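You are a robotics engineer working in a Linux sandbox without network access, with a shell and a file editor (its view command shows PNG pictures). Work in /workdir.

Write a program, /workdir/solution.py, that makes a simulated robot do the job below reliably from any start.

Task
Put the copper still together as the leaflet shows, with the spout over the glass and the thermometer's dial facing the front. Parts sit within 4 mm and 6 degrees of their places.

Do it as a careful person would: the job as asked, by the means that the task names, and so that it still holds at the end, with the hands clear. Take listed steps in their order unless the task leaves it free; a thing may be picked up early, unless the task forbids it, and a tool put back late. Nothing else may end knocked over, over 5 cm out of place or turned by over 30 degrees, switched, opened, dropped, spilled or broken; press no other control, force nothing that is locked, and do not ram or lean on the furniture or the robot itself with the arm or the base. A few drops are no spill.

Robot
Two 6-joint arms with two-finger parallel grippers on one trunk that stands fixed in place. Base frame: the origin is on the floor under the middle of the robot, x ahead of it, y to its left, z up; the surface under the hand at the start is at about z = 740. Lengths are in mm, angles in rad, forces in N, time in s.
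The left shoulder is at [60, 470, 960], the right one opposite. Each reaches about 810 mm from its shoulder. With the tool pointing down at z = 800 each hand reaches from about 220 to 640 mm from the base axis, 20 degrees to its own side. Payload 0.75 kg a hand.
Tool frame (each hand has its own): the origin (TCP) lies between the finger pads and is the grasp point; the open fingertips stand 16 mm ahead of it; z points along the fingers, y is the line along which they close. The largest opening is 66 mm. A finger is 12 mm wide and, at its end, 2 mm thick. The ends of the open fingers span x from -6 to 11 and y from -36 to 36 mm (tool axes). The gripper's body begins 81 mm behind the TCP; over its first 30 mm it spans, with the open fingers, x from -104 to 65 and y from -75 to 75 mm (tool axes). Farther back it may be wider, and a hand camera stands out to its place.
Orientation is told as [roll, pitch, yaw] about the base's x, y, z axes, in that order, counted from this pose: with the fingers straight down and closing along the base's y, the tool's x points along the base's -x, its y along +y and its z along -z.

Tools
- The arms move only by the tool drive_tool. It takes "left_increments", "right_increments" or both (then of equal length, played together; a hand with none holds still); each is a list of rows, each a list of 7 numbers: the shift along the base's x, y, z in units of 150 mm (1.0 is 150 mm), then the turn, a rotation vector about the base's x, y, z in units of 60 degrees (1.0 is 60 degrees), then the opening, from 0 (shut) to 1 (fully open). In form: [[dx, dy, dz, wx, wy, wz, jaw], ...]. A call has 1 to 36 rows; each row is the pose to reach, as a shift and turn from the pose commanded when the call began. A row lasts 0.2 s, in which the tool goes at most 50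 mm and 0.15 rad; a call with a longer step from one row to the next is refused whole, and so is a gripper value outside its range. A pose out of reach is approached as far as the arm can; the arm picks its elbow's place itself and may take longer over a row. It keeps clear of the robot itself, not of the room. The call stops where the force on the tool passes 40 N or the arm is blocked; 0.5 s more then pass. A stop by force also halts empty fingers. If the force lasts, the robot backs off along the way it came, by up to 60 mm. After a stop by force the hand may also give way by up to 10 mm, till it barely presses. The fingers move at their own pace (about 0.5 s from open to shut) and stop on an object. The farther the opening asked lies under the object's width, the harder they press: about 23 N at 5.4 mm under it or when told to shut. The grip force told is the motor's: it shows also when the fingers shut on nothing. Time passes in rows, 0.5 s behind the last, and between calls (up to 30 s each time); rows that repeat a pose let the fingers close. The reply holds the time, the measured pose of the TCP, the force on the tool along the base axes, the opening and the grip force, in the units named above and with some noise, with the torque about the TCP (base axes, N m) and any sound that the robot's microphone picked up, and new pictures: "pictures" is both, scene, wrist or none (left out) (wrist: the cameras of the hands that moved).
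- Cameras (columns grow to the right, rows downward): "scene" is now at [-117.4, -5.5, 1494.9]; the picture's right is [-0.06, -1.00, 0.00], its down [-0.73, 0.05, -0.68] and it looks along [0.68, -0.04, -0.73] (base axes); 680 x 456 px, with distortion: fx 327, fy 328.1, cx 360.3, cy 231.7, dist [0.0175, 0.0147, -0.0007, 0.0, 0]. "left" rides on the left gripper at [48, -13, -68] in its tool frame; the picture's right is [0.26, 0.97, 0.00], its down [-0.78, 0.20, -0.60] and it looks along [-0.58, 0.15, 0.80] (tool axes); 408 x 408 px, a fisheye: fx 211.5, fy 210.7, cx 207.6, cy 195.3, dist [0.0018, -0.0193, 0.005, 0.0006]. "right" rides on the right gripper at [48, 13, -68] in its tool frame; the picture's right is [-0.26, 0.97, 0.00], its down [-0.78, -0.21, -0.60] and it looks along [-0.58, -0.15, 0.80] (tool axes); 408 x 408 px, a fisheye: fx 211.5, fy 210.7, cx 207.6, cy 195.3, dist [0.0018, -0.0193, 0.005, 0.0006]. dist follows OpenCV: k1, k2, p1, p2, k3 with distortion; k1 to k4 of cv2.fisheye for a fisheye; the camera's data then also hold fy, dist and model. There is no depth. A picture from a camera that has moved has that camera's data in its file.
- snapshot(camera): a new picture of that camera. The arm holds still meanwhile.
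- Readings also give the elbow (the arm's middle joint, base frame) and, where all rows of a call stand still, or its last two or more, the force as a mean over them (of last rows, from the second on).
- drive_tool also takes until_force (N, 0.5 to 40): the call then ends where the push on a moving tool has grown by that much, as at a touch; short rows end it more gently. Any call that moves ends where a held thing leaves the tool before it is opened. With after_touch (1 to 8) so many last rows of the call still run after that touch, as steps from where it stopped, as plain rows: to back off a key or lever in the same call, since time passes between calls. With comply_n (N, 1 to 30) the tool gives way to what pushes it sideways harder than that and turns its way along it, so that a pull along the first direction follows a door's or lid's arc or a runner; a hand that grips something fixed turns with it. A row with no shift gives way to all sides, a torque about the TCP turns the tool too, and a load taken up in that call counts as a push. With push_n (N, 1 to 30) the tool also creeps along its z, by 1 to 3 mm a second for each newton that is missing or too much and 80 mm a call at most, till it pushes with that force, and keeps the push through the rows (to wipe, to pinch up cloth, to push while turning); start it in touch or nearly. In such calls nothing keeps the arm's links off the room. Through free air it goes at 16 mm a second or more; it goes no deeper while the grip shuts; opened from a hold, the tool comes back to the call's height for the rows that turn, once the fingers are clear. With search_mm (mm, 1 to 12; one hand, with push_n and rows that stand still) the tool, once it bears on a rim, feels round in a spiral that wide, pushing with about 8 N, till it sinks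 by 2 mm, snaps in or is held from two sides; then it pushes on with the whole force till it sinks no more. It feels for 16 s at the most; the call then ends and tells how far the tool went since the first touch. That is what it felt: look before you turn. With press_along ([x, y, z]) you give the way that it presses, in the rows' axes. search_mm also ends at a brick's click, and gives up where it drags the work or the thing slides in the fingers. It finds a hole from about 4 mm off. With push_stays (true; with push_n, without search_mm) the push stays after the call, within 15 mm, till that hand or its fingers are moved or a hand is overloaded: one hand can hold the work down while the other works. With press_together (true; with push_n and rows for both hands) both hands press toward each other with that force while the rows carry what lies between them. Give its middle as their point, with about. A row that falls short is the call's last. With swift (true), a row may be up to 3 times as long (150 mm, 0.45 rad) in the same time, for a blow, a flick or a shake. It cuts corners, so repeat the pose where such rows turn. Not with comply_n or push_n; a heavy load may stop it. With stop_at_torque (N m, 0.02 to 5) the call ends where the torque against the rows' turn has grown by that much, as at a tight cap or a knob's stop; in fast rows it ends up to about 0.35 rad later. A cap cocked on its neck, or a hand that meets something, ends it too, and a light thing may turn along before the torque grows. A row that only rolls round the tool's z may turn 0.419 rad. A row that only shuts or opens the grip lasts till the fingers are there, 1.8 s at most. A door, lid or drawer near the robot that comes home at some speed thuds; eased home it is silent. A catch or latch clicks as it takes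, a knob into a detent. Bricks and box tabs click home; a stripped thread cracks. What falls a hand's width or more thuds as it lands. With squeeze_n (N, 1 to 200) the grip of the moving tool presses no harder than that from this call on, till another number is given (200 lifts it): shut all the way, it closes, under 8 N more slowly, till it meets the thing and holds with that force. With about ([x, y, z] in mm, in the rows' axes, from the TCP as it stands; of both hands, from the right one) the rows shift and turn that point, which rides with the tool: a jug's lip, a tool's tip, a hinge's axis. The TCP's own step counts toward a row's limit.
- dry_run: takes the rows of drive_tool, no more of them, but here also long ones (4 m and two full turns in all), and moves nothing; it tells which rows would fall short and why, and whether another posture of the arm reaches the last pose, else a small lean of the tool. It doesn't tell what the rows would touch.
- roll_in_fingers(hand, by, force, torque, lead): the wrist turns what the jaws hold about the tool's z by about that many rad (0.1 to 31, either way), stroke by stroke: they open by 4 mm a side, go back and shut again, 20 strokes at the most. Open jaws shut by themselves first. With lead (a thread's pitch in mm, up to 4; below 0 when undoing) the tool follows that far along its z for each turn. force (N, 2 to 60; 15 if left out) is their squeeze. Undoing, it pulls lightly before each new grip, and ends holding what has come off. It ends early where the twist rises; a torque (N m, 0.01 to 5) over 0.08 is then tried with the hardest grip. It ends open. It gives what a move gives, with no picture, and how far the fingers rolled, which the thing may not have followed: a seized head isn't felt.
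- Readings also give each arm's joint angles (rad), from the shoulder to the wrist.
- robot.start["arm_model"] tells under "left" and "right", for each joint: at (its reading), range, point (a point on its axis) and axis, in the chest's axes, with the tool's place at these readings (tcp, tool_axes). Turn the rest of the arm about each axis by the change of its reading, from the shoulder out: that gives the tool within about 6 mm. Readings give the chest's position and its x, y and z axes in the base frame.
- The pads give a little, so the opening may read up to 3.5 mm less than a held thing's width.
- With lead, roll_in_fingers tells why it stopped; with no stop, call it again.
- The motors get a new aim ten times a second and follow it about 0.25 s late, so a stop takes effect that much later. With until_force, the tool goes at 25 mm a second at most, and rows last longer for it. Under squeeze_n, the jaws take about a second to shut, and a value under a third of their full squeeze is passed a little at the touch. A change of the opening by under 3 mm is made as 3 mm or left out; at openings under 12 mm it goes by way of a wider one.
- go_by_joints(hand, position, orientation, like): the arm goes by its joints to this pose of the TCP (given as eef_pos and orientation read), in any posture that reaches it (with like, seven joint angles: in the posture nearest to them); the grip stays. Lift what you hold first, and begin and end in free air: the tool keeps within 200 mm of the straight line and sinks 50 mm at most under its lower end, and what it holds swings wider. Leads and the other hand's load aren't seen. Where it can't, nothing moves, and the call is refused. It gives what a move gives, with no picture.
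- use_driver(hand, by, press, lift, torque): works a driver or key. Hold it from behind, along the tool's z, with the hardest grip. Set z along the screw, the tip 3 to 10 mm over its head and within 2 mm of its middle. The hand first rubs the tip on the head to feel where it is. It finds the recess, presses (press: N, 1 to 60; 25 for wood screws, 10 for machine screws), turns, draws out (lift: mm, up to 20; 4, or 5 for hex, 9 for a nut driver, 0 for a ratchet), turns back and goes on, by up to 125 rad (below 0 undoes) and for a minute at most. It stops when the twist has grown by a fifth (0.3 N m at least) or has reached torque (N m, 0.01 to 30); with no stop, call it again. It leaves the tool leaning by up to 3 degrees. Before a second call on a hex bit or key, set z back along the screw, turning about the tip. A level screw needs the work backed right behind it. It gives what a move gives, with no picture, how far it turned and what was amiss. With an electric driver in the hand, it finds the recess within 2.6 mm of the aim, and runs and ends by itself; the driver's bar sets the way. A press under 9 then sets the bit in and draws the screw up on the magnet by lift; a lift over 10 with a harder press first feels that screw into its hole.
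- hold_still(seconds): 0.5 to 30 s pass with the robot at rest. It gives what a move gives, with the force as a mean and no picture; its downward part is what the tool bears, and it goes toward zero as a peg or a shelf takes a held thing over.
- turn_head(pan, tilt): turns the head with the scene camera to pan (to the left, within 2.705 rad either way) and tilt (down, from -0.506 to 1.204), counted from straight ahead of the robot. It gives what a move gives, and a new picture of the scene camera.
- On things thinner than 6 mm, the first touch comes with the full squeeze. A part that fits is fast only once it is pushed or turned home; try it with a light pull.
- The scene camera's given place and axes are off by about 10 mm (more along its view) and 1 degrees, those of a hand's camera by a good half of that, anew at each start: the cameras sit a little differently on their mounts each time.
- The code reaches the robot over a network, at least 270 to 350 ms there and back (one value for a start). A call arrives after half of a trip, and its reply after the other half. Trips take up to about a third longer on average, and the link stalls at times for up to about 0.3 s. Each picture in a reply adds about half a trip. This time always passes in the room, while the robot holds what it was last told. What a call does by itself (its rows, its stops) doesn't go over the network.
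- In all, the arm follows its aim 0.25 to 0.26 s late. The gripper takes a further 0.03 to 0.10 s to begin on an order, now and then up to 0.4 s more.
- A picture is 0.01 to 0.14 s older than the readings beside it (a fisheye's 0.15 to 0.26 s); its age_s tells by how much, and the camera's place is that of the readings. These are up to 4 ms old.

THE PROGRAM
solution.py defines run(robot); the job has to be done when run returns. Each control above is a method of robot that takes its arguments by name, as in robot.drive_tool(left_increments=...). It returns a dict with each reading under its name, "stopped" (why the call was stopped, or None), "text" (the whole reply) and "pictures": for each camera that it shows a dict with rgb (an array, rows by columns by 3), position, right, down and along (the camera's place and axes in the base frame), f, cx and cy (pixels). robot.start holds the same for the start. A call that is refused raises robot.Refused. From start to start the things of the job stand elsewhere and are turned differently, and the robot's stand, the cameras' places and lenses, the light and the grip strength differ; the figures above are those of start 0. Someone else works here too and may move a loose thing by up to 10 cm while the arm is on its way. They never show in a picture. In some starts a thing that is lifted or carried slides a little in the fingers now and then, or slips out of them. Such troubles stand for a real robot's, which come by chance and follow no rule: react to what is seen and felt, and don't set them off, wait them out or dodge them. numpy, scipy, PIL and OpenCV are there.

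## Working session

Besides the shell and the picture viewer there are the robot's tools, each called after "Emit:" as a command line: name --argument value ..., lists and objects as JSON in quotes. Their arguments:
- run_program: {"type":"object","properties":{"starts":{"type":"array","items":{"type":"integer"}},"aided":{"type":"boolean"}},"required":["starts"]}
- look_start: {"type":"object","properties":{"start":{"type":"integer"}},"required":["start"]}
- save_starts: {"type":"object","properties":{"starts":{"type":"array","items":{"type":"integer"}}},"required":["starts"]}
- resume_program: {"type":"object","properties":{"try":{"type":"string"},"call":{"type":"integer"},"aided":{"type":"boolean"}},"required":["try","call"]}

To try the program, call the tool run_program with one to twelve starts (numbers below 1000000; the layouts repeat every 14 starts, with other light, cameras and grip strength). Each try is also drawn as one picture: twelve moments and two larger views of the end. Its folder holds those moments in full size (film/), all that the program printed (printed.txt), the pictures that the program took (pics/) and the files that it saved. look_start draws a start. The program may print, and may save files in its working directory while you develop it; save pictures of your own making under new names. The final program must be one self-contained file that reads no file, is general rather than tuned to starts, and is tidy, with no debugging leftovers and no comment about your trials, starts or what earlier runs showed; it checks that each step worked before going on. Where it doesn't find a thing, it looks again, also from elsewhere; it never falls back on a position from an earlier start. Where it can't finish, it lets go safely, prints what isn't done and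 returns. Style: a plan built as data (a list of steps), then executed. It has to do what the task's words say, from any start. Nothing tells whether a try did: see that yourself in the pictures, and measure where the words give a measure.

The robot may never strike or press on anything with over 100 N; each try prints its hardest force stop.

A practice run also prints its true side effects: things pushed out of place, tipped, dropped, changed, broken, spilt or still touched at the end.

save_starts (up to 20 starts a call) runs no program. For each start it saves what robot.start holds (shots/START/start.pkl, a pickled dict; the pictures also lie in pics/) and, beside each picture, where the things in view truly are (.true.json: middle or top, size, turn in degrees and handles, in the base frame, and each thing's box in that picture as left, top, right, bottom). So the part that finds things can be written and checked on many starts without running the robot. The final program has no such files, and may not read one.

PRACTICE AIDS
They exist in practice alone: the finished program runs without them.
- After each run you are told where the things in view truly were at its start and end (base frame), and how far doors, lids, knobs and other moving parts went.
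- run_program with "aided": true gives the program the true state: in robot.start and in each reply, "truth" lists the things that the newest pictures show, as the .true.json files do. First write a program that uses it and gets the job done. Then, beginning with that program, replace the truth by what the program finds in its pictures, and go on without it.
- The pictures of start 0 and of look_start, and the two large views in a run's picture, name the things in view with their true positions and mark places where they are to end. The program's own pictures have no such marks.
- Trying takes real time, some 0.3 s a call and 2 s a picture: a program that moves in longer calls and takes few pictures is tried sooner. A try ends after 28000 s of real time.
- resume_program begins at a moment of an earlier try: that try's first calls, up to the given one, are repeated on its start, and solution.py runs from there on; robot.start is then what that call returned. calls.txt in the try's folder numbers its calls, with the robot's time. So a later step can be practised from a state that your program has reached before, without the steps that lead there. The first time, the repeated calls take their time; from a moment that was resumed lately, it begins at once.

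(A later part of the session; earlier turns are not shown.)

```bash
cd /workdir/dev; cat h_world.py
```

```text
# ---------------------------------------------------------------- what the robot knows

GOOD_SUPPORT, FIRM_SUPPORT, MOST_SURPRISE = 0.33, 0.45, 5.0
ROUGH, SEEN, SURE = range(3)  # how well a part's pose is known
DIAL_MARKS = 0.06  # unevenness of the light on a face from which it counts as the dial
PERCHES = {"pipe": pose((-27.5, 0, 12)), "thermometer": pose((94, 0, 12))}  # in the holder


def on_table(part, place, shift, turn):
    """Covariance of a part's pose when it may lie anywhere near, but flat on the table."""
    spin = 0 if part.symmetry == ROUND and place[2, 2] > 0.99 else turn
    to_own = transfer(pose(rot=place[:3, :3].T))
    return to_own @ variance((shift, shift, 0.3), (0.2, 0.2, spin)) @ to_own.T


class World:
    """The arms, the cameras and the parts, with their poses kept up to date from pictures."""

    def __init__(self, robot):
        self.robot, self.frames = robot, Frames()
        self.arms = {hand: Arm(robot, hand) for hand in HANDS}
        self.mounts, self.synced, self.trust = {}, {}, {}
        self.table, self.picture, self.dial_odds, self.touched = None, None, 0.0, False
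        self.frames.put("scene camera", None, np.eye(4), variance((8, 8, 12), 1.0))
        for hand, arm in self.arms.items():
            chain = [(f"{hand} stand", variance(6, 0.6))]
            chain += [(f"{hand} joint {k}", variance(0, 2.2 * np.eye(3)[axis])) for k, (_, axis) in enumerate(JOINTS)]
            chain += [(f"{hand} flange", variance(3, 1.5)), (hand, SWAY), (f"{hand} camera", variance((4, 4, 5), 0.6))]
            for (name, cov), parent in zip(chain, [None] + [name for name, _ in chain]):
                self.frames.put(name, parent, np.eye(4), cov)
            self.mounts[hand] = inverse(arm.tool) @ Picture(robot.start["pictures"][hand]).told
            self.frames.given[f"{hand} stand"] = pose(SHOULDER[hand])
            self.frames.given[f"{hand} flange"] = pose(FINGERS_AT + (0, 0, WRIST_TO_TCP))
            self.frames.given[f"{hand} camera"] = pose(-FINGERS_AT) @ self.mounts[hand]
            self.synced[hand] = arm.joints
            self.sync(hand)

    def place(self, name):
        return self.frames.place(name)

    def parts(self):
        return [name for name in KIT if name in self.trust]

    def centre(self, name):
        return carry(self.place(name), KIT[name].shape.centre)

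    def held(self, hand):
        return next((name for name in self.parts() if self.frames.parent[name] == hand), None)

    def sync(self, hand):
        joints = self.arms[hand].joints
        self.frames.fade(hand, np.exp(-np.abs(joints - self.synced[hand]).max() / 0.4), SWAY)
        self.synced[hand] = joints
        for k, angle in enumerate(joints):
            self.frames.given[f"{hand} joint {k}"] = link(k, angle)

    def calibration(self, hand):
        """What lies before and behind the nominal arm, and the offsets of its joints."""
        own = self.frames.own
        before = self.place(f"{hand} stand") @ pose(-SHOULDER[hand])
        behind = pose(FINGERS_AT) @ own[f"{hand} flange"] @ own[hand]
        return before, behind, np.array([rot_log(own[f"{hand} joint {k}"][:3, :3]).sum() for k in range(6)])

    def joints_for(self, hand, grippers):
        before, behind, offsets = self.calibration(hand)
        return joints_for(hand, inverse(before) @ grippers @ inverse(behind)) - offsets

    def grippers_at(self, hand, path):
        before, behind, offsets = self.calibration(hand)
        return before @ tool_at(hand, path + offsets) @ behind

    def shape(self, name):
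        return jaws(round(4 * self.arms[name].width) / 4) if name in HANDS else KIT[name].shape

    def bodies(self, eye, but=None):
        """The posed shapes that may show in a camera."""
        bodies = [(self.shape(name), self.place(name)) for name in (*self.parts(), *HANDS) if name != but]
        return bodies + [(PLATFORM, np.eye(4))] + [(PALM, self.place(hand)) for hand in HANDS if eye != f"{hand} camera"]

    def obstacles(self, but=None):
        things = [(KIT[name].shape, self.place(name)) for name in self.parts() if name != but]
        return things + [(PLATFORM, np.eye(4))]

    def snapshot(self, camera):
        reply = self.robot.snapshot(camera=camera)
        picture = Picture(reply["pictures"][camera])
        picture.eye, picture.seen, picture.missed, self.picture = f"{camera} camera", set(), set(), picture
        if camera in HANDS:
            self.arms[camera].joints = joints_for(camera, picture.told @ inverse(self.mounts[camera]))
            self.sync(camera)
        else:
            self.frames.given[picture.eye] = picture.told
        dev_shot(self, picture, reply)  # DEV
        return picture

    def fit(self, picture, name, looseness=0.0, start=None):
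        cov = self.frames.spread(name, picture.eye) + looseness
        others = self.bodies(picture.eye, name)
        return Fit(picture, self.place(picture.eye), self.shape(name), others, self.place(name), cov, start)

    def accept(self, picture, name, fit):
        dev_fit(self, picture, name, fit)  # DEV
        self.frames.update(name, picture.eye, inverse(self.place(picture.eye)) @ fit.place, fit.weight, fit.pull)
        picture.seen.add(name)
        if name == "thermometer" and picture.fisheye:
            self.read_dial(picture)

    def track(self, picture, name, may_jump=False):
        """Corrects a pose from the picture, and notes in it whether the thing showed where it was expected."""
        fit = self.fit(picture, name)
        if may_jump:
            jump = variance(4, 6) if KIT[name].pinches else on_table(KIT[name], self.place(name), 5, 3)
            loose = self.fit(picture, name, jump)
            if loose.support > max(fit.support + 0.07, FIRM_SUPPORT) or fit.surprise > MOST_SURPRISE:
                note("      jump", name, f"{fit.support:.2f} {fit.surprise:.1f} -> {loose.support:.2f}", untwist(inverse(self.place(name)) @ loose.place) / (1, 1, 1, DEG, DEG, DEG))  # DEV
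                self.frames.loosen(name, jump)
                fit = loose
        if fit.support > GOOD_SUPPORT and fit.surprise < MOST_SURPRISE:
            return self.accept(picture, name, fit)
        dev_miss(self, picture, name, fit)  # DEV
        if fit.count > 80 and name in KIT and picture.fisheye:
            picture.missed.add(name)

    def swing(self, picture, name):
        """Looks for a held part that has swung round between the fingers."""
        hand = self.frames.parent[name]
        pinch, camera, others = self.place(hand) @ pose((0, 0, FINGERTIP - 6)), self.place(picture.eye), self.bodies(picture.eye, name)
        places = [pinch @ pose(rot=rot_y(a)) @ inverse(pinch) @ self.place(name) for a in np.arange(-108, 109, 12) * DEG]
        fit = max((Fit(picture, camera, KIT[name].shape, others, place, variance(5, 6)) for place in places),
                  key=lambda fit: fit.support * min(fit.count, 60))
        note("      swing", name, f"{fit.support:.2f}", untwist(inverse(self.place(name)) @ fit.place) / (1, 1, 1, DEG, DEG, DEG))  # DEV
        if fit.support > FIRM_SUPPORT:
            self.frames.put(name, hand, inverse(self.place(hand)) @ fit.place, variance(5, 6))
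            self.accept(picture, name, fit)

    def perches(self, name, area):
        """Poses in which a part may stand or lie within the area."""
        rests = KIT[name].rests
        if name in PERCHES and "holder" in self.trust:
            perch = self.place("holder") @ PERCHES[name]
            if np.all((area[0] - 30 < perch[:2, 3]) & (perch[:2, 3] < area[1] + 30)):
                return [*rests, shifted(rests[0], PERCHES[name][:3, 3] * UP)]
        return rests

    def borne(self, name, place):
        """Whether the table or the holder can bear a part in this pose."""
        lowest = carry(place, KIT[name].cloud)[:, 2].min()
        if "holder" not in self.trust or name not in PERCHES:
            return True
        off = np.abs(carry(inverse(self.place("holder")), place[:3, 3]))
        near = np.linalg.norm((self.place("holder") @ PERCHES[name] - place)[:2, 3]) < 22
        return near if lowest > TABLE_Z + 6 else off[0] > 117 or off[1] > 32

    def search(self, picture, name, area, rests, loose, refuted):
        """The likeliest pose of a part in the area: its merit, the pose before the fit, its covariance and the fit."""
        part, camera, others = KIT[name], self.place(picture.eye), self.bodies(picture.eye, name)
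        search = Search(picture, camera, others, self.table, part, area, carry(rests[0], part.shape.centre)[2])
        found = [(score, place) for score, place in search.candidates(rests, 3 if loose else 6, refuted)
                 if loose or self.borne(name, place)]
        top = max([score for score, _ in found], default=0)

        def examine(place):
            cov = variance(15, 12) if loose else on_table(part, place, 30, 15)
            self.frames.put("guess", None, place, cov)
            fit = Fit(picture, camera, part.shape, others, place, self.frames.spread("guess", picture.eye), place)
            merit = fit.support + (0.4 if picture.fisheye else 1.0) * search.slide(fit.place, 0)[0] / top
            dev_trial(name, merit, place, fit)  # DEV
            return merit, place, cov, fit

        trials = [examine(place) for score, place in found[:20 if loose else 10] if score > max(0.3 * top, 0)]
        if trials and part.symmetry != ROUND and part.pinches and not loose:
            _, place, _, fit = max(trials, key=lambda trial: trial[0])
            for _, spun in search.spins(fit.place):
                trials.append(examine(pose((*spun[:2, 3], place[2, 3]), rot_z(heading(spun @ inverse(place))) @ place[:3, :3])))
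        return max(trials, key=lambda trial: trial[0], default=None)

    def find(self, picture, name, centre=None, reach=0.0, refuted=()):
        """Searches the table, or the area round `centre`, for a part and tracks it; tells whether it showed."""
        part, area = KIT[name], self.table if centre is None else centre[:2] + np.array([[-reach], [reach]])
        aloft = centre is not None and centre[2] > TABLE_Z + 75 and self.touched
        best = None if aloft else self.search(picture, name, area, self.perches(name, area), False, refuted)
        if self.touched and part.pinches and (best is None or best[3].support < 0.8):
            rests = [shifted(rest, UP * (centre[2] - carry(rest, part.shape.centre)[2] if aloft else 6)) for rest in part.tumbles]
            other = self.search(picture, name, area, rests, True, refuted)
            if best is None or other and other[3].support > best[3].support + 0.06:
                best = other
        if best is None or best[3].support < (FIRM_SUPPORT if picture.fisheye else GOOD_SUPPORT / 3):
            return False
        _, place, cov, fit = best
        again = name in self.trust and self.fit(picture, name, start=part.likest(fit.place, self.place(name)))
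        if not (again and again.surprise < MOST_SURPRISE and again.support > fit.support - 0.04):
            self.forget(name)
            self.frames.put(name, None, place, cov)
            self.accept(picture, name, fit)
        elif name not in picture.seen:
            self.accept(picture, name, again)
        self.trust[name] = max(self.trust.get(name, ROUGH), SEEN if picture.fisheye else ROUGH)
        return True

    def settled(self, name):
        """Whether it is known which way a part is turned."""
        turns = np.diag(self.frames.spread(name, self.picture.eye))[3:5 if KIT[name].symmetry == ROUND else 6]
        return turns.max() < (4 * DEG) ** 2 and (name != "thermometer" or self.dial_odds > 1)

    def doubt(self, *names):
        for name in names:
            self.trust[name] = min(self.trust[name], SEEN)

    def doubt_near(self, point, reach):
        self.doubt(*(name for name in self.parts() if name != "leaflet" and self.frames.parent[name] not in HANDS
                     and np.linalg.norm((self.centre(name) - point)[:2]) < reach + KIT[name].shape.radius))

    def forget(self, name):
        self.trust.pop(name, None)
        if name == "thermometer":
            self.dial_odds = 0.0

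    def drop(self, name):
        """Reckons with a part having fallen from where it was last known to be."""
        below = self.centre(name) * (1, 1, 0)
        self.forget(name)
        self.frames.put(name, None, shifted(KIT[name].rests[0], below), variance(100, 90))
        self.trust[name] = ROUGH
        self.doubt_near(below, 120)

    def jostle(self, *names):
        """Allows for these things having shifted a little at a touch."""
        for name in set(names):
            self.frames.loosen(name, variance(0.3, 0.3) if KIT[name].pinches else on_table(KIT[name], self.place(name), 0.5, 0.2) / 2)

    def read_dial(self, picture):
        """Tells the thermometer's dial from its plain back by the marks on it, and turns the estimate to suit."""
        camera, place = self.place(picture.eye), self.place("thermometer")
        eye = carry(inverse(place), camera[:3, 3])
        x, z = np.mgrid[-13:13.1, -13:13.1].reshape(2, -1)
        face = np.c_[x, np.full(len(x), 5.8 * np.sign(eye[1])), z][np.hypot(x, z) < 13.2]
        pixels, rays = picture.project(carry(inverse(camera) @ place, face)), carry(place, face) - camera[:3, 3]
        depth = cast_all(self.bodies(picture.eye, "thermometer"), camera[:3, 3], unit(rays))[0]
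        shown = picture.inside(pixels) & (depth > np.linalg.norm(rays, axis=1))
        size = shown.mean() * abs(unit(eye)[1]) * (150 / np.linalg.norm(eye)) ** 2
        if shown.mean() < 0.9 or abs(unit(eye)[1]) < 0.35 or size < 0.25:
            return
        light = np.log(picture.sample(pixels[shown])[:, 1] + 14)
        trend = np.c_[face[shown], face[shown] ** 2]
        marks = np.std(light - trend @ np.linalg.lstsq(trend, light, rcond=None)[0])
        self.dial_odds += np.clip(2 * np.log(marks / DIAL_MARKS), -1.5, 1.5) * -np.sign(eye[1])
        note(f"      dial marks {marks:.3f} size {size:.2f} side {np.sign(eye[1])} odds {self.dial_odds:.1f}", dev_side(self, picture))  # DEV
        if self.dial_odds < 0:
            self.frames.respin("thermometer", pose(rot=rot_z(np.pi)))
            self.dial_odds *= -1

    def prominence(self, picture, name):
        """How large a part shows in a picture, roughly."""
        points = carry(self.frames.between(name, picture.eye), KIT[name].coarse)
        shown = picture.inside(picture.project(points), 12).mean()
        return shown, np.sqrt(shown) * KIT[name].shape.radius / np.linalg.norm(points, axis=1).mean()

    def look(self, hand, *focus):
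        """Takes a picture with a hand's camera and corrects all that shows in it; returns the names of those things."""
        picture, held = self.snapshot(hand), self.held(hand)
        if held:
            self.frames.loosen(held, variance(0.3, 0.4))
            self.track(picture, held, True)
            if held not in picture.seen:
                self.swing(picture, held)
        else:
            self.track(picture, hand)
        sizes = {name: self.prominence(picture, name) for name in self.parts() if name not in ("leaflet", held)}
        for name in sorted(sizes, key=lambda name: -sizes[name][1]):
            shown, size = sizes[name]
            if self.trust[name] > ROUGH and (size > 0.09 or name in focus):
                self.track(picture, name, name in focus)
                if name in picture.missed and (shown > 0.9 or name in focus):
                    self.doubt(name)
            elif not self.touched and name not in focus and shown > (0.85 if KIT[name].pinches else 0.55) and size > 0.12:
                self.find(picture, name, self.centre(name), 60)
        dev_looked(self, picture, picture.seen, focus)  # DEV
        return picture.seen

    def overview(self, names, refuted=()):
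        """Roughly places these parts from a picture of the whole table; returns those that showed."""
        picture = self.snapshot("scene")
        if self.table is None:
            self.table = table_corners(picture, self.place(picture.eye))
        for name in self.parts():
            if self.trust[name] == SURE and self.frames.parent[name] not in HANDS:
                self.track(picture, name)
        found = [name for name in names if self.find(picture, name, refuted=refuted)]
        dev_looked(self, picture, picture.seen, list(names))  # DEV
        return found
```

```bash
cd /workdir/dev; cat i_plan.py
```

```text
# ---------------------------------------------------------------- planning

APPROACH, HOVER = 35.0, 25.0  # free way behind a grip, and over a part's entry into its place
REGRIP_COST = 3.5
CLEARANCE, LOW_CARRY, SAFE_HEIGHT = 30.0, 35.0, 135.0  # on the way: from things; a load and an empty hand over the table


class Station:
    """A place for a part: a pose in the frame `parent`, shifted so that its mates meet.
    A mate is a point of the part, another part and the point on that one. `entry` is how deep the part sinks in."""

    def __init__(self, parent, local, entry=0.0, mates=(), cost=0.0):
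        self.parent, self.local, self.entry, self.mates, self.cost = parent, local, entry, mates, cost

    def turned(self, angle, cost=0.0):
        return Station(self.parent, self.local @ pose(rot=rot_z(angle)), self.entry, self.mates, cost)

    def place(self, world):
        place = world.place(self.parent) @ self.local
        if not self.mates:
            return place
        own = np.array([point for point, _, _ in self.mates], float)
        theirs = np.array([carry(world.place(other), point) for _, other, point in self.mates])
        if len(own) == 2:
            turn = Rotation.align_vectors([theirs[1] - theirs[0]], [place[:3, :3] @ (own[1] - own[0])])[0]
            place = pose(place[:3, 3], turn.as_matrix() @ place[:3, :3])
        return shifted(place, np.mean(theirs - carry(place, own), 0))


def room_at(points, pad, obstacles):
    """The least free room round each set of points."""
    room = np.minimum((points[..., 2] - TABLE_Z - pad).min(-1) * 2, FAR)
    low, high = points.min(-2) - np.max(pad), points.max(-2) + np.max(pad)
    for shape, place in obstacles:
        corners = carry(place, shape.faces.reshape(-1, 3))
        near = np.all((low < corners.max(0) + FAR) & (high > corners.min(0) - FAR), -1)
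        if near.any():
            room[near] = np.minimum(room[near], (shape.distance(carry(inverse(place), points[near])) - pad).min(-1))
    return room


def arm_room(hand, joints, clouds, pad, obstacles):
    return np.minimum(room_at(clouds, pad, obstacles), room_at(limbs_at(hand, joints), LIMB_RADIUS, obstacles))


def pose_costs(world, hand, grippers, openings, obstacles, moves=(), margin=2.5):
    """How awkward each gripper pose is; the arm also has to reach the poses that `moves` make of them."""
    tilt = np.arccos(np.clip(-grippers[:, 2, 2], -1, 1))
    costs = np.full(len(grippers), np.inf)
    some = np.flatnonzero(tilt < (85 - 2 * margin) * DEG)
    joints = np.array([world.joints_for(hand, poses) for poses in (grippers[some], *(move(grippers[some]) for move in moves))])
    costs[some] = (tilt[some] / (50 * DEG)) ** 2 + strain(joints, margin / 100).max(0)
    costs[some[np.ptp(joints, axis=0).max(-1) > 1]] = np.inf
    for opening in np.unique(openings):
        chosen = np.isfinite(costs[some]) & (openings[some] == opening)
        points, pad = gripper_points(opening)
        room = arm_room(hand, joints[0, chosen], carry_all(grippers[some[chosen]], points), pad, obstacles)
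        costs[some[chosen]] += np.where(room > margin, 2 * np.maximum(1 - room / 16, 0) ** 2, np.inf)
    return costs


def backed(grippers, by=APPROACH):
    return grippers @ pose((0, 0, -by))


class Moves:
    """The cheapest way to bring a part to one of its goals, setting it down for a new grip where that helps."""

    def __init__(self, world, name, goals, stopovers):
        self.world, self.name, self.goals, self.stopovers = world, name, goals, stopovers
        self.obstacles = world.obstacles(name)
        self.grips, self.widths, self.drawbacks, self.blind = KIT[name].grips

    def costs(self, hand, grippers, openings, entry, margin=2.5):
        return pose_costs(self.world, hand, grippers, openings, self.obstacles,
                          (backed, lambda poses: shifted(poses, (0, 0, entry + HOVER))), margin)

    def grip_costs(self, place, slack, entry):
        return np.array([self.costs(hand, place @ self.grips, opening_for(self.widths, slack), entry) for hand in HANDS])

    def station_costs(self, stations):
        costs = [self.grip_costs(station.place(self.world), LEAVING, station.entry) + 3 * self.blind * (station.entry > 0)
                 for station in stations]
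        return np.reshape(costs, (-1, len(HANDS), len(self.grips)))

    def direct(self):
        """What it costs to end the move, for each hand and grip."""
        return self.station_costs(self.goals).min(0, initial=np.inf)

    def detours(self):
        """The stopovers, the cost of going on from each, and the cost of each hand and grip when they may be used."""
        stations, onward = self.stopovers(), self.direct
        costs = self.station_costs(stations)
        for _ in range(4):
            values = (costs + onward + self.drawbacks).min((1, 2)) + REGRIP_COST + [station.cost for station in stations]
            onward = np.minimum(onward, (costs + values[:, None, None]).min(0, initial=np.inf))
        return stations, values, onward

    def first_grip(self):
        """The hand, its grip, the part's width there and how far the fingers turn the part; None if there is no way."""
        place = self.world.place(self.name)
        swivels = KIT[self.name].swivels if self.world.frames.parent[self.name] is None else [0.0]
        start = np.array([self.grip_costs(swivelled(place, a), TAKING, 12.0) + 25 * a * a + self.drawbacks for a in swivels])
        totals = start + self.direct
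        if totals.min() > REGRIP_COST + 1.5:
            totals = start + self.detours[2]
        swivel, hand, index = np.unravel_index(np.argmin(totals), totals.shape)
        note(f"  plan {self.name}: {HANDS[hand]} cost {totals.min():.1f} (direct {(start + self.direct).min():.1f}) width {self.widths[index]} swivel {swivels[swivel] / DEG:.0f} tilt {np.arccos(-(place @ self.grips[index])[2, 2]) / DEG:.0f}")  # DEV
        return (HANDS[hand], self.grips[index], self.widths[index], swivels[swivel]) if np.isfinite(totals.min()) else None

    def destination(self, hand):
        """Where to take the part, now that the hand holds it; None if this grip fits nowhere."""
        grip, opening = self.world.frames.between(hand, self.name), opening_for([self.world.arms[hand].width], LEAVING)

        def costs(stations):
            return np.array([self.costs(hand, (station.place(self.world) @ grip)[None], opening, station.entry, 0.0)[0]
                             for station in stations])

        stations, totals = self.goals, costs(self.goals)
        if totals.min(initial=np.inf) > REGRIP_COST + 1.5:
            extra, values, _ = self.detours
            stations, totals = stations + extra, np.r_[totals, costs(extra) + np.minimum(values, 50)]
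        return stations[np.argmin(totals)] if np.isfinite(totals.min(initial=np.inf)) else None


def free_spots(world, name):
    """Points on the table with room for the part, first those that both hands reach best."""
    part = KIT[name]
    spots = np.array([(x, y, TABLE_Z) for x in range(280, 601, 20) for y in range(-400, 401, 20)])
    reach = np.linalg.norm(part.cloud - part.shape.centre, axis=1).max() + 10
    disc = np.array([around(a, r, z) for a in np.arange(16) * np.pi / 8 for r in (0.3 * reach, 0.65 * reach, reach)
                     for z in (20, 50)])
    spots = spots[room_at(spots[:, None] + disc, 0, world.obstacles(name)) > 15]
    return spots[np.argsort(np.max([np.linalg.norm(spots - SHOULDER[hand], axis=1) for hand in HANDS], 0))]


def table_stations(world, name, rests, count=8):
    """Free places on the table, well spread, with the part turned every way."""
    part, chosen, stations = KIT[name], [], []
    for spot in free_spots(world, name):
        if len(chosen) < count and all(np.linalg.norm(spot - other) > 90 for other in chosen):
            chosen.append(spot)
    for spot, rest in itertools.product(chosen, rests):
        upright = rest[2, 2] > 0.99
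        for turn in np.arange(0, 360 / (part.symmetry if upright else 1), 30) * DEG:
            place = pose(rot=rot_z(turn)) @ rest
            stations.append(Station(None, shifted(place, (*(spot - carry(place, part.shape.centre))[:2], 0))))
    return stations


def drawn_in(world, hand, grippers):
    """Joint angles for these poses, each drawn in toward the shoulder as far as it must be."""
    wrist = grippers[..., :3, 3] - WRIST_TO_TCP * grippers[..., :3, 2] - SHOULDER[hand]
    excess = np.linalg.norm(wrist[..., :2], axis=-1) - np.sqrt(np.maximum(590 ** 2 - wrist[..., 2] ** 2, 0))
    grippers = grippers.copy()
    grippers[..., :2, 3] -= unit(wrist[..., :2]) * np.maximum(excess, 0)[..., None]
    return world.joints_for(hand, grippers)


def route(world, hand, goal):
    """A joint path to the goal that passes over everything, with a load as low as it can; None if there is none."""
    arm, held = world.arms[hand], world.held(hand)
    points, pad = gripper_points(float(round(arm.width)))
    if held:
        load = carry(world.frames.between(held, hand), KIT[held].coarse)
        points, pad = np.r_[points, load], np.r_[pad, np.full(len(load), 2.0)]

    def rooms(joints):
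        return arm_room(hand, joints, carry_all(world.grippers_at(hand, joints), points), pad, world.obstacles(held))

    legs = int(np.abs(goal - arm.joints) @ (4, 3, 3, 1.3, 1.3, 0.6)) + 1
    line = np.linspace(arm.joints, goal, 3 * legs + 1)
    grippers = world.grippers_at(hand, line)
    clouds, level = carry_all(grippers, points), grippers[:, 2, 3]
    along = np.r_[0, np.cumsum(np.linalg.norm(np.diff(clouds[..., :2], axis=0), axis=2).max(1))]
    away = np.array([along, along[-1] - along])
    wanted = np.minimum((rooms(line[[0, -1]])[:, None] + 0.25 * away).min(0), CLEARANCE) - 1

    def at_heights(heights):
        places = np.repeat(grippers[:, None], heights.shape[1], 1)
        places[..., 2, 3] = heights
        joints = line[:, None] + wrap(drawn_in(world, hand, places) - line[:, None])
        return np.clip(joints, JOINT_LOW, JOINT_HIGH), np.isinf(strain(joints))

    floor = level + TABLE_Z + (LOW_CARRY if held else SAFE_HEIGHT) - clouds[..., 2].min(1)
    floor = np.minimum(floor, (level[[0, -1], None] + away).min(0))
    floor = floor if held else np.maximum(floor, level)
    floor[[0, -1]] = level[[0, -1]]
    heights = floor[:, None] + np.arange(0, 380, 20)
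    joints, beyond = at_heights(heights)
    room = rooms(joints.reshape(-1, 6)).reshape(heights.shape)
    tight = (room < wanted[:, None]) | (beyond & (heights < level[:, None]))
    need = np.max(np.where(tight, heights + 20, floor[:, None]), 1)
    if np.any(room[:, -1] < 4) or np.any(room[-1, heights[-1] < need[-2:].max()] < min(3, wanted[-1])):
        return None
    rises = np.r_[0, [need[k:k + 4].max() for k in range(0, 3 * legs, 3)], 0]
    return [*at_heights(np.repeat(np.maximum(rises[:-1], rises[1:]), 3)[:len(line), None])[0][::3, 0], goal]


VIEWS = np.array([place for place, *_ in bar_pinches((0, 0, 0), UP, 0, FINGERTIP) if place[2, 2] < -0.5])


def viewpoints(world, point, distance, floor, tried=(), facing=None):
    """Hands and their poses, that high over the table, for a look at the point from a new side or at a face with that normal."""
    options = []
    for hand, more in itertools.product(HANDS, (0, 40, 90, 160)):
        grippers = shifted(backed(VIEWS, distance + more), point)
        costs = pose_costs(world, hand, grippers, np.full(len(VIEWS), MAX_OPENING), world.obstacles(), margin=12) + more / 80
        costs[grippers[:, 2, 3] < TABLE_Z + floor] = np.inf
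        sights = unit(carry_all(grippers, LENS_AT[None])[:, 0] - point)
        for eye in tried:
            costs += 3 * np.exp((sights @ unit(eye - point) - 1) / 0.12)
        if facing is not None:
            costs += 8 * np.maximum(0.65 - np.abs(sights @ facing), 0)
        costs += 0.15 * np.abs(world.joints_for(hand, grippers) - world.arms[hand].joints).sum(1)
        options += [(costs[k], hand, grippers[k]) for k in np.argsort(costs)[:12:4] if np.isfinite(costs[k])]
    return [option[1:] for option in sorted(options, key=lambda option: option[0])]
```

```bash
cd /workdir/dev; cat j_act.py k_run.py
```

```text
# ---------------------------------------------------------------- acting

PARKED = {hand: np.array([side * 0.6, 0, 1.45, 0, 1.65, side * 0.6]) for hand, side in zip(HANDS, (1, -1))}
SWEEP = [np.array([x, y, TABLE_Z]) for y in (450, 225, 0, -225, -450) for x in (650, 400)]
PRESS = 3.0  # how far below its place a part is aimed
SEATED = 3.0, 4 * DEG


class Hitch(Exception):
    """A move didn't work out as planned."""


class Worker:
    """Looks for parts, takes them and sets them down, checking each move in the pictures."""

    def __init__(self, robot):
        self.robot, self.world = robot, World(robot)
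        self.parked, self.missing, self.held_width, self.inspected = set(), set(), 0.0, False

    def follow(self, hand, path, speed, free=True):
        world, arm, name = self.world, self.world.arms[hand], self.world.held(hand)
        self.parked.discard(hand)
        done = arm.follow(path, speed, free)
        world.sync(hand)
        if name and arm.width < 0.3 * self.held_width:
            world.drop(name)
            raise Hitch(f"the {name} has slipped out of the fingers")
        if not done and free:
            world.doubt_near(world.place(hand)[:3, 3], 80)
            raise Hitch(f"the {hand} arm was stopped")

    def travel(self, hand, joints):
        path = route(self.world, hand, joints)
        if path is None:
            raise Hitch(f"the {hand} arm has no free way")
        self.follow(hand, path, 30.0 if self.world.held(hand) else 42.0)

    def park(self, *hands):
        for hand in hands:
            if hand not in self.parked:
                self.travel(hand, PARKED[hand])
                self.parked.add(hand)

    def reach(self, hand, gripper):
        """Brings the gripper to a pose, or as near as the arm can, with the other arm out of the way."""
        self.park(*(other for other in HANDS if other != hand))
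        self.travel(hand, np.clip(drawn_in(self.world, hand, gripper), JOINT_LOW, JOINT_HIGH))

    def nudge(self, hand, gripper, speed=10.0, free=True):
        """A short straight move."""
        here, joints = self.world.place(hand), self.world.arms[hand].joints
        count = int(gap(here, gripper)[0] / 30) + 1
        path = self.world.joints_for(hand, np.array([blend(here, gripper, (k + 1) / count) for k in range(count)]))
        self.follow(hand, np.clip(joints + wrap(path - joints), JOINT_LOW - 0.04, JOINT_HIGH + 0.04), speed, free)

    def view(self, point, distance, tried, facing=None, floor=SAFE_HEIGHT):
        """Puts a hand's camera where it sees the point, from another side than those tried; returns the hand."""
        for hand, gripper in viewpoints(self.world, point, distance, floor, tried, facing):
            if route(self.world, hand, self.world.joints_for(hand, gripper)):
                self.reach(hand, gripper)
                self.open_wide(hand)
                tried.append(self.world.place(f"{hand} camera")[:3, 3])
                return hand
        raise Hitch("no hand can get a view")

    def open_wide(self, hand):
        if self.world.arms[hand].opening < MAX_OPENING:
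            self.world.arms[hand].set_jaws(MAX_OPENING)

    def survey(self):
        """Finds the parts from above, and learns where each hand's camera and fingers truly are."""
        world = self.world
        for hand in HANDS:
            self.follow(hand, [PARKED[hand]], 42.0)
        self.parked.update(HANDS)
        self.robot.turn_head(pan=0.0, tilt=0.75)
        world.overview(KIT)
        for hand, side in zip(HANDS, (1, -1)):
            for x, y, lean in ((360, 130, 10), (500, 250, 25), (400, 400, 0)):
                turn = rot_z(np.arctan2(side * (y - 470), x - 60)) @ rot_y(-lean * DEG)
                self.reach(hand, pose((x, side * y, TABLE_Z + 210), turn @ FINGERS_DOWN))
                world.arms[hand].set_jaws(15.0 if x == 500 else MAX_OPENING)
                world.look(hand)

    def account(self, *needed):
        """Makes sure where everything is, and insists on the needed parts."""
        for name in KIT:
            if name != "leaflet" and self.world.trust.get(name) != SURE and (name in needed or name not in self.missing):
                if not self.locate(name):
                    self.missing.add(name)
                    if name in needed:
                        raise Hitch(f"the {name} can't be found")

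    def locate(self, name):
        """Looks for a part where it was last seen, then with the head's camera, then all over the table."""
        world, spots, refuted = self.world, [None] * 3 + SWEEP, []
        if name in world.trust:
            spots.insert(0, np.r_[world.centre(name)[:2], TABLE_Z])
            if self.confirm(name):
                return True
        for spot in spots:
            if spot is None:
                self.park(*HANDS)
                found = world.overview([name], refuted)
            else:
                world.look(self.view(spot, 190, []))
                found = world.find(world.picture, name, spot, 190)
            if found:
                refuted.append(world.centre(name))
                if self.confirm(name):
                    return True
        return False

    def confirm(self, name):
        """Looks at a part from near until two views agree on its pose, and forgets it if they don't."""
        world, part, tried, misses = self.world, KIT[name], [], 0
        while len(tried) < 6 and misses < 2:
            before, centre, known = world.place(name), world.centre(name), world.trust[name] > ROUGH
            alone = known and all(world.trust.get(other) == SURE for other in KIT if other not in (name, "leaflet"))
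            facing = before[:3, 1] if name == "thermometer" and world.dial_odds <= 1 else None
            hand = self.view(centre, 60 + 0.7 * part.shape.radius, tried, facing, 50 if alone else SAFE_HEIGHT)
            seen = name in world.look(hand, name)
            if world.frames.parent[name] == "base" and name not in world.picture.missed:
                seen = True
            else:
                seen = world.find(world.picture, name, centre, 130)
            far, turn = gap(before, part.likest(world.place(name), before))
            note(f"    confirm {name}: seen {seen} moved {far:.1f} {turn / DEG:.1f} settled {world.settled(name)}", err(name, world.place(name)))  # DEV
            if seen and known and far < 5 and turn < 8 * DEG and world.settled(name):
                world.trust[name] = SURE
                return True
            misses += not seen
        world.forget(name)
        return False

    def take(self, name, hand, grip, width, swivel):
        """Grips a part as planned and lifts it clear."""
        world, planned = self.world, self.world.place(name)
        arm, part = world.arms[hand], KIT[name]

        def grasp(back):
            place = part.likest(world.place(name), planned)
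            far, turn = gap(place, planned)
            if far > 12 or turn > 10 * DEG:
                raise Hitch(f"the {name} has moved")
            return backed(swivelled(place, swivel) @ grip, back)

        self.reach(hand, grasp(80))
        arm.set_jaws(opening_for(width, TAKING))
        for back in (28, 0, 0, 0, 0):
            if name not in world.look(hand, name):
                world.doubt(name)
                self.nudge(hand, backed(world.place(hand), APPROACH - back))
                raise Hitch(f"the {name} isn't where it was")
            far, turn = gap(world.place(hand), grasp(back))
            note(f"    approach {back}: off {far:.1f} mm {turn / DEG:.1f} deg", untwist(inverse(grasp(back)) @ world.place(hand))[:3])  # DEV
            if not back and far < 2.5 and turn < 2 * DEG:
                break
            self.nudge(hand, grasp(back), 10.0, back > 0 or far > 15)
        world.touched, self.inspected = True, False
        arm.set_jaws(0)
        world.sync(hand)
        hold = inverse(world.place(hand)) @ swivelled(part.likest(world.place(name), planned), swivel)
        hold[1, 3] -= carry(hold, grip[:3, 3])[1]
        note(f"    closed: width {arm.width:.1f} of {width}, grip off", untwist(inverse(grip) @ inverse(hold)) / (1, 1, 1, DEG, DEG, DEG))  # DEV
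        if not max(width - 6.5, 0.3) < arm.width < width + 4:
            world.doubt(name)
            arm.set_jaws(opening_for(width, TAKING))
            self.nudge(hand, backed(world.place(hand)))
            raise Hitch(f"the fingers missed the {name}")
        self.held_width = arm.width
        world.frames.put(name, hand, hold, variance(1.2, 2.0 + abs(swivel) / DEG / 3))
        self.nudge(hand, shifted(world.place(hand), (0, 0, LOW_CARRY)), 8.0)
        self.watch(hand)

    def watch(self, hand, *near):
        """Looks at the held part and at the things that it is to meet, and makes sure that they are there."""
        world, name = self.world, self.world.held(hand)
        seen = world.look(hand, name, *near)
        note("    held", name, untwist(world.frames.between(name, hand)) / (1, 1, 1, DEG, DEG, DEG), f"width {world.arms[hand].width:.1f}") if DEVS["verbose"] else 0  # DEV
        if name not in seen:
            world.doubt(name)
            raise Hitch(f"the {name} doesn't show in the fingers")
        if near and not seen.intersection(near):
            world.doubt(*near)
            raise Hitch(f"the place for the {name} doesn't show")

    def set_down(self, hand, station):
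        """Lowers the held part into its place, tries again where it catches, and lets go."""
        world, name = self.world, self.world.held(hand)
        near = [other for other in (station.parent, *(other for _, other, _ in station.mates)) if other]
        note("  to", station.parent, station.local[:3, 3], round(heading(station.local) / DEG))  # DEV

        def holding(height):
            return shifted(station.place(world), (0, 0, height)) @ world.frames.between(hand, name)

        def off():
            return untwist(inverse(station.place(world)) @ world.place(name))

        self.reach(hand, holding(station.entry + HOVER))
        self.watch(hand, *near)
        for attempt in range(8):
            for _ in range(3):
                self.nudge(hand, holding(station.entry + 5))
                self.watch(hand, *near)
                note("    over", off() / (1, 1, 1, DEG, DEG, DEG), dev_seat(name))  # DEV
                if gap(world.place(hand), holding(station.entry + 5))[0] < 4:
                    break
            for press in (PRESS, 2.5 * PRESS):
                self.nudge(hand, holding(-press), 4.0, False)
                world.jostle(*near)
                self.watch(hand, *near)
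                note("    down", off() / (1, 1, 1, DEG, DEG, DEG), world.arms[hand].reply[f"{hand}_contact_force"], dev_seat(name))  # DEV
                miss = (world.place(name) - station.place(world))[:3, 3]
                if miss[2] < 2.0:
                    return self.let_go(hand, station.parent, *near)
                if np.hypot(*miss[:2]) > 1.5:
                    break
            self.nudge(hand, shifted(world.place(hand), (0, 0, 6)), 5.0)
        world.doubt(*near)
        raise Hitch(f"the {name} doesn't go into its place")

    def let_go(self, hand, parent, *near):
        world, arm, name = self.world, self.world.arms[hand], self.world.held(hand)
        arm.set_jaws(opening_for(arm.width + 2, LEAVING))
        world.frames.put(name, parent, world.frames.between(name, parent), variance(1.0, 1.5))
        self.nudge(hand, backed(world.place(hand)), 8.0)
        world.jostle(*near)
        if name not in world.look(hand, name, *near):
            world.doubt(name)

    def put_away(self):
        """Sets down on the table whatever a hand holds."""
        world = self.world
        for hand in HANDS:
            name = world.held(hand)
            if name and name in world.look(hand, name):
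                station = Moves(world, name, [], lambda: table_stations(world, name, KIT[name].rests)).destination(hand)
                if station:
                    self.set_down(hand, station)
            if world.held(hand):
                self.lower_blindly(hand)

    def lower_blindly(self, hand):
        """Takes a part that is held in an unknown way down to a free spot on the table, and lets go there."""
        world, name = self.world, self.world.held(hand)
        gripper = world.place(hand)
        spot = min(free_spots(world, name), key=lambda spot: np.linalg.norm(spot - gripper[:3, 3]), default=gripper[:3, 3])
        lowest = min(carry(world.place(name), KIT[name].coarse)[:, 2].min(), gripper[2, 3] - 25)
        gripper = shifted(gripper, (*(spot - world.centre(name))[:2], TABLE_Z - lowest))
        self.reach(hand, shifted(gripper, (0, 0, 2 * LOW_CARRY)))
        self.nudge(hand, gripper, 4.0, False)
        world.drop(name)
        self.open_wide(hand)
        self.nudge(hand, backed(world.place(hand)), 8.0)


# ---------------------------------------------------------------- the job

MOST_ATTEMPTS = 10


class Survey:
    text = "find the base and the parts"

    @staticmethod
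    def done(worker):
        return worker.world.table is not None

    @staticmethod
    def attempt(worker):
        worker.survey()


class Seat:
    """One step of the leaflet: a part, its place on the base, and the turns of it that are as good."""

    def __init__(self, name, at, entry, turns=1, mates=()):
        self.name, self.text = name, f"put the {name} in its place"
        self.needed = [name, "base", *(other for _, other, _ in mates)]
        station = Station("base", pose(at), entry, mates)
        self.goals = [station.turned(k * 2 * np.pi / turns) for k in range(turns)]

    def done(self, worker):
        world = worker.world
        if any(world.trust.get(name) != SURE for name in self.needed) or world.frames.parent[self.name] in HANDS:
            return False
        place = world.place(self.name)
        far, turn = min((gap(place, goal.place(world)) for goal in self.goals), key=lambda pair: pair[1])
        if len(self.goals) == ROUND:
            turn = np.arccos(min(place[2, 2], 1))
        dev_check(self.name, f"{far:.1f} mm {turn / DEG:.1f} deg; in base {world.frames.between(self.name, 'base')[:3, 3]}")  # DEV
        return far < SEATED[0] and turn < SEATED[1]

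    def stopovers(self, world):
        rests = KIT[self.name].rests
        rests = {"pipe": rests[1:3], "thermometer": rests[1:2]}.get(self.name, rests)
        stations = table_stations(world, self.name, rests)
        if self.name == "thermometer":
            stations += [self.goals[0].turned(angle * DEG, 1.0) for angle in range(30, 331, 30)]
        return stations

    def attempt(self, worker):
        world = worker.world
        hand = next((hand for hand in HANDS if world.held(hand) == self.name), None)
        if hand is None or any(world.trust.get(name) != SURE for name in self.needed):
            worker.put_away()
            worker.account(*self.needed)
            if next_step(worker) is not self:
                return
            hand = None
        moves = Moves(world, self.name, self.goals, lambda: self.stopovers(world))
        if hand is None:
            choice = moves.first_grip()
            if choice is None:
                world.doubt(self.name)
                raise Hitch(f"no hand can move the {self.name}")
            hand = choice[0]
            worker.take(self.name, *choice)
        station = moves.destination(hand)
        if station is None:
            world.doubt(self.name)
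            raise Hitch(f"the {self.name} can't be set down in this grip")
        worker.set_down(hand, station)


class Inspect:
    text = "check the whole still"

    @staticmethod
    def done(worker):
        return worker.inspected

    @staticmethod
    def attempt(worker):
        world, tried = worker.world, []
        names = [step.name for step in PLAN if isinstance(step, Seat)]
        for point, distance in (((-85, 0, 90), 170), ((90, 0, 70), 170), ((-40, 0, 240), 130)):
            hand = worker.view(carry(world.place("base"), point), distance, tried, world.place("base")[:3, 1])
            world.look(hand, *names)
        worker.inspected = True


PLAN = [
    Survey,
    Seat("burner", (-85, 0, 16.3), 4, ROUND),
    Seat("trivet", (-85, 0, 8.2), 8, 3),
    Seat("pot", (-85, 0, 58), 8, 2, [((0, 0, 0), "trivet", (0, 0, 50))]),
    Seat("head", (-85, 0, 134), 12, ROUND, [((0, 0, 12), "pot", (0, 0, 88))]),
    Seat("glass", (131.3, 0, 16.3), 4, ROUND),
    Seat("bucket", (55, 0, 72.6), 6),
    Seat("pipe", (-15, 0, 164), 12, 1, [((-PIN_X, 0, 48), "head", (0, 0, 78)), ((PIN_X, 0, 12), "bucket", (0, 0, 104))]),
    Seat("thermometer", (-55, 0, 280), 13, 1, [((0, 0, -21), "pipe", (-40, 0, 95))]),
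    Inspect,
]


def next_step(worker):
    return next((step for step in PLAN if not step.done(worker)), None)


def run(robot):
    worker = Worker(robot)
    worker = dev_resume(worker)  # DEV
    attempts = dict.fromkeys(PLAN, 0)
    while step := next_step(worker):
        if attempts[step] == MOST_ATTEMPTS:
            break
        attempts[step] += 1
        dev_checkpoint(worker, step)  # DEV
        try:
            step.attempt(worker)
        except (Hitch, robot.Refused) as hitch:
            note("HITCH", hitch)  # DEV
    for action in (worker.put_away, lambda: worker.park(*HANDS)):
        try:
            action()
        except (Hitch, robot.Refused) as hitch:
            print(hitch)
    for step in PLAN:
        if not step.done(worker):
            print("Not done:", step.text)
```

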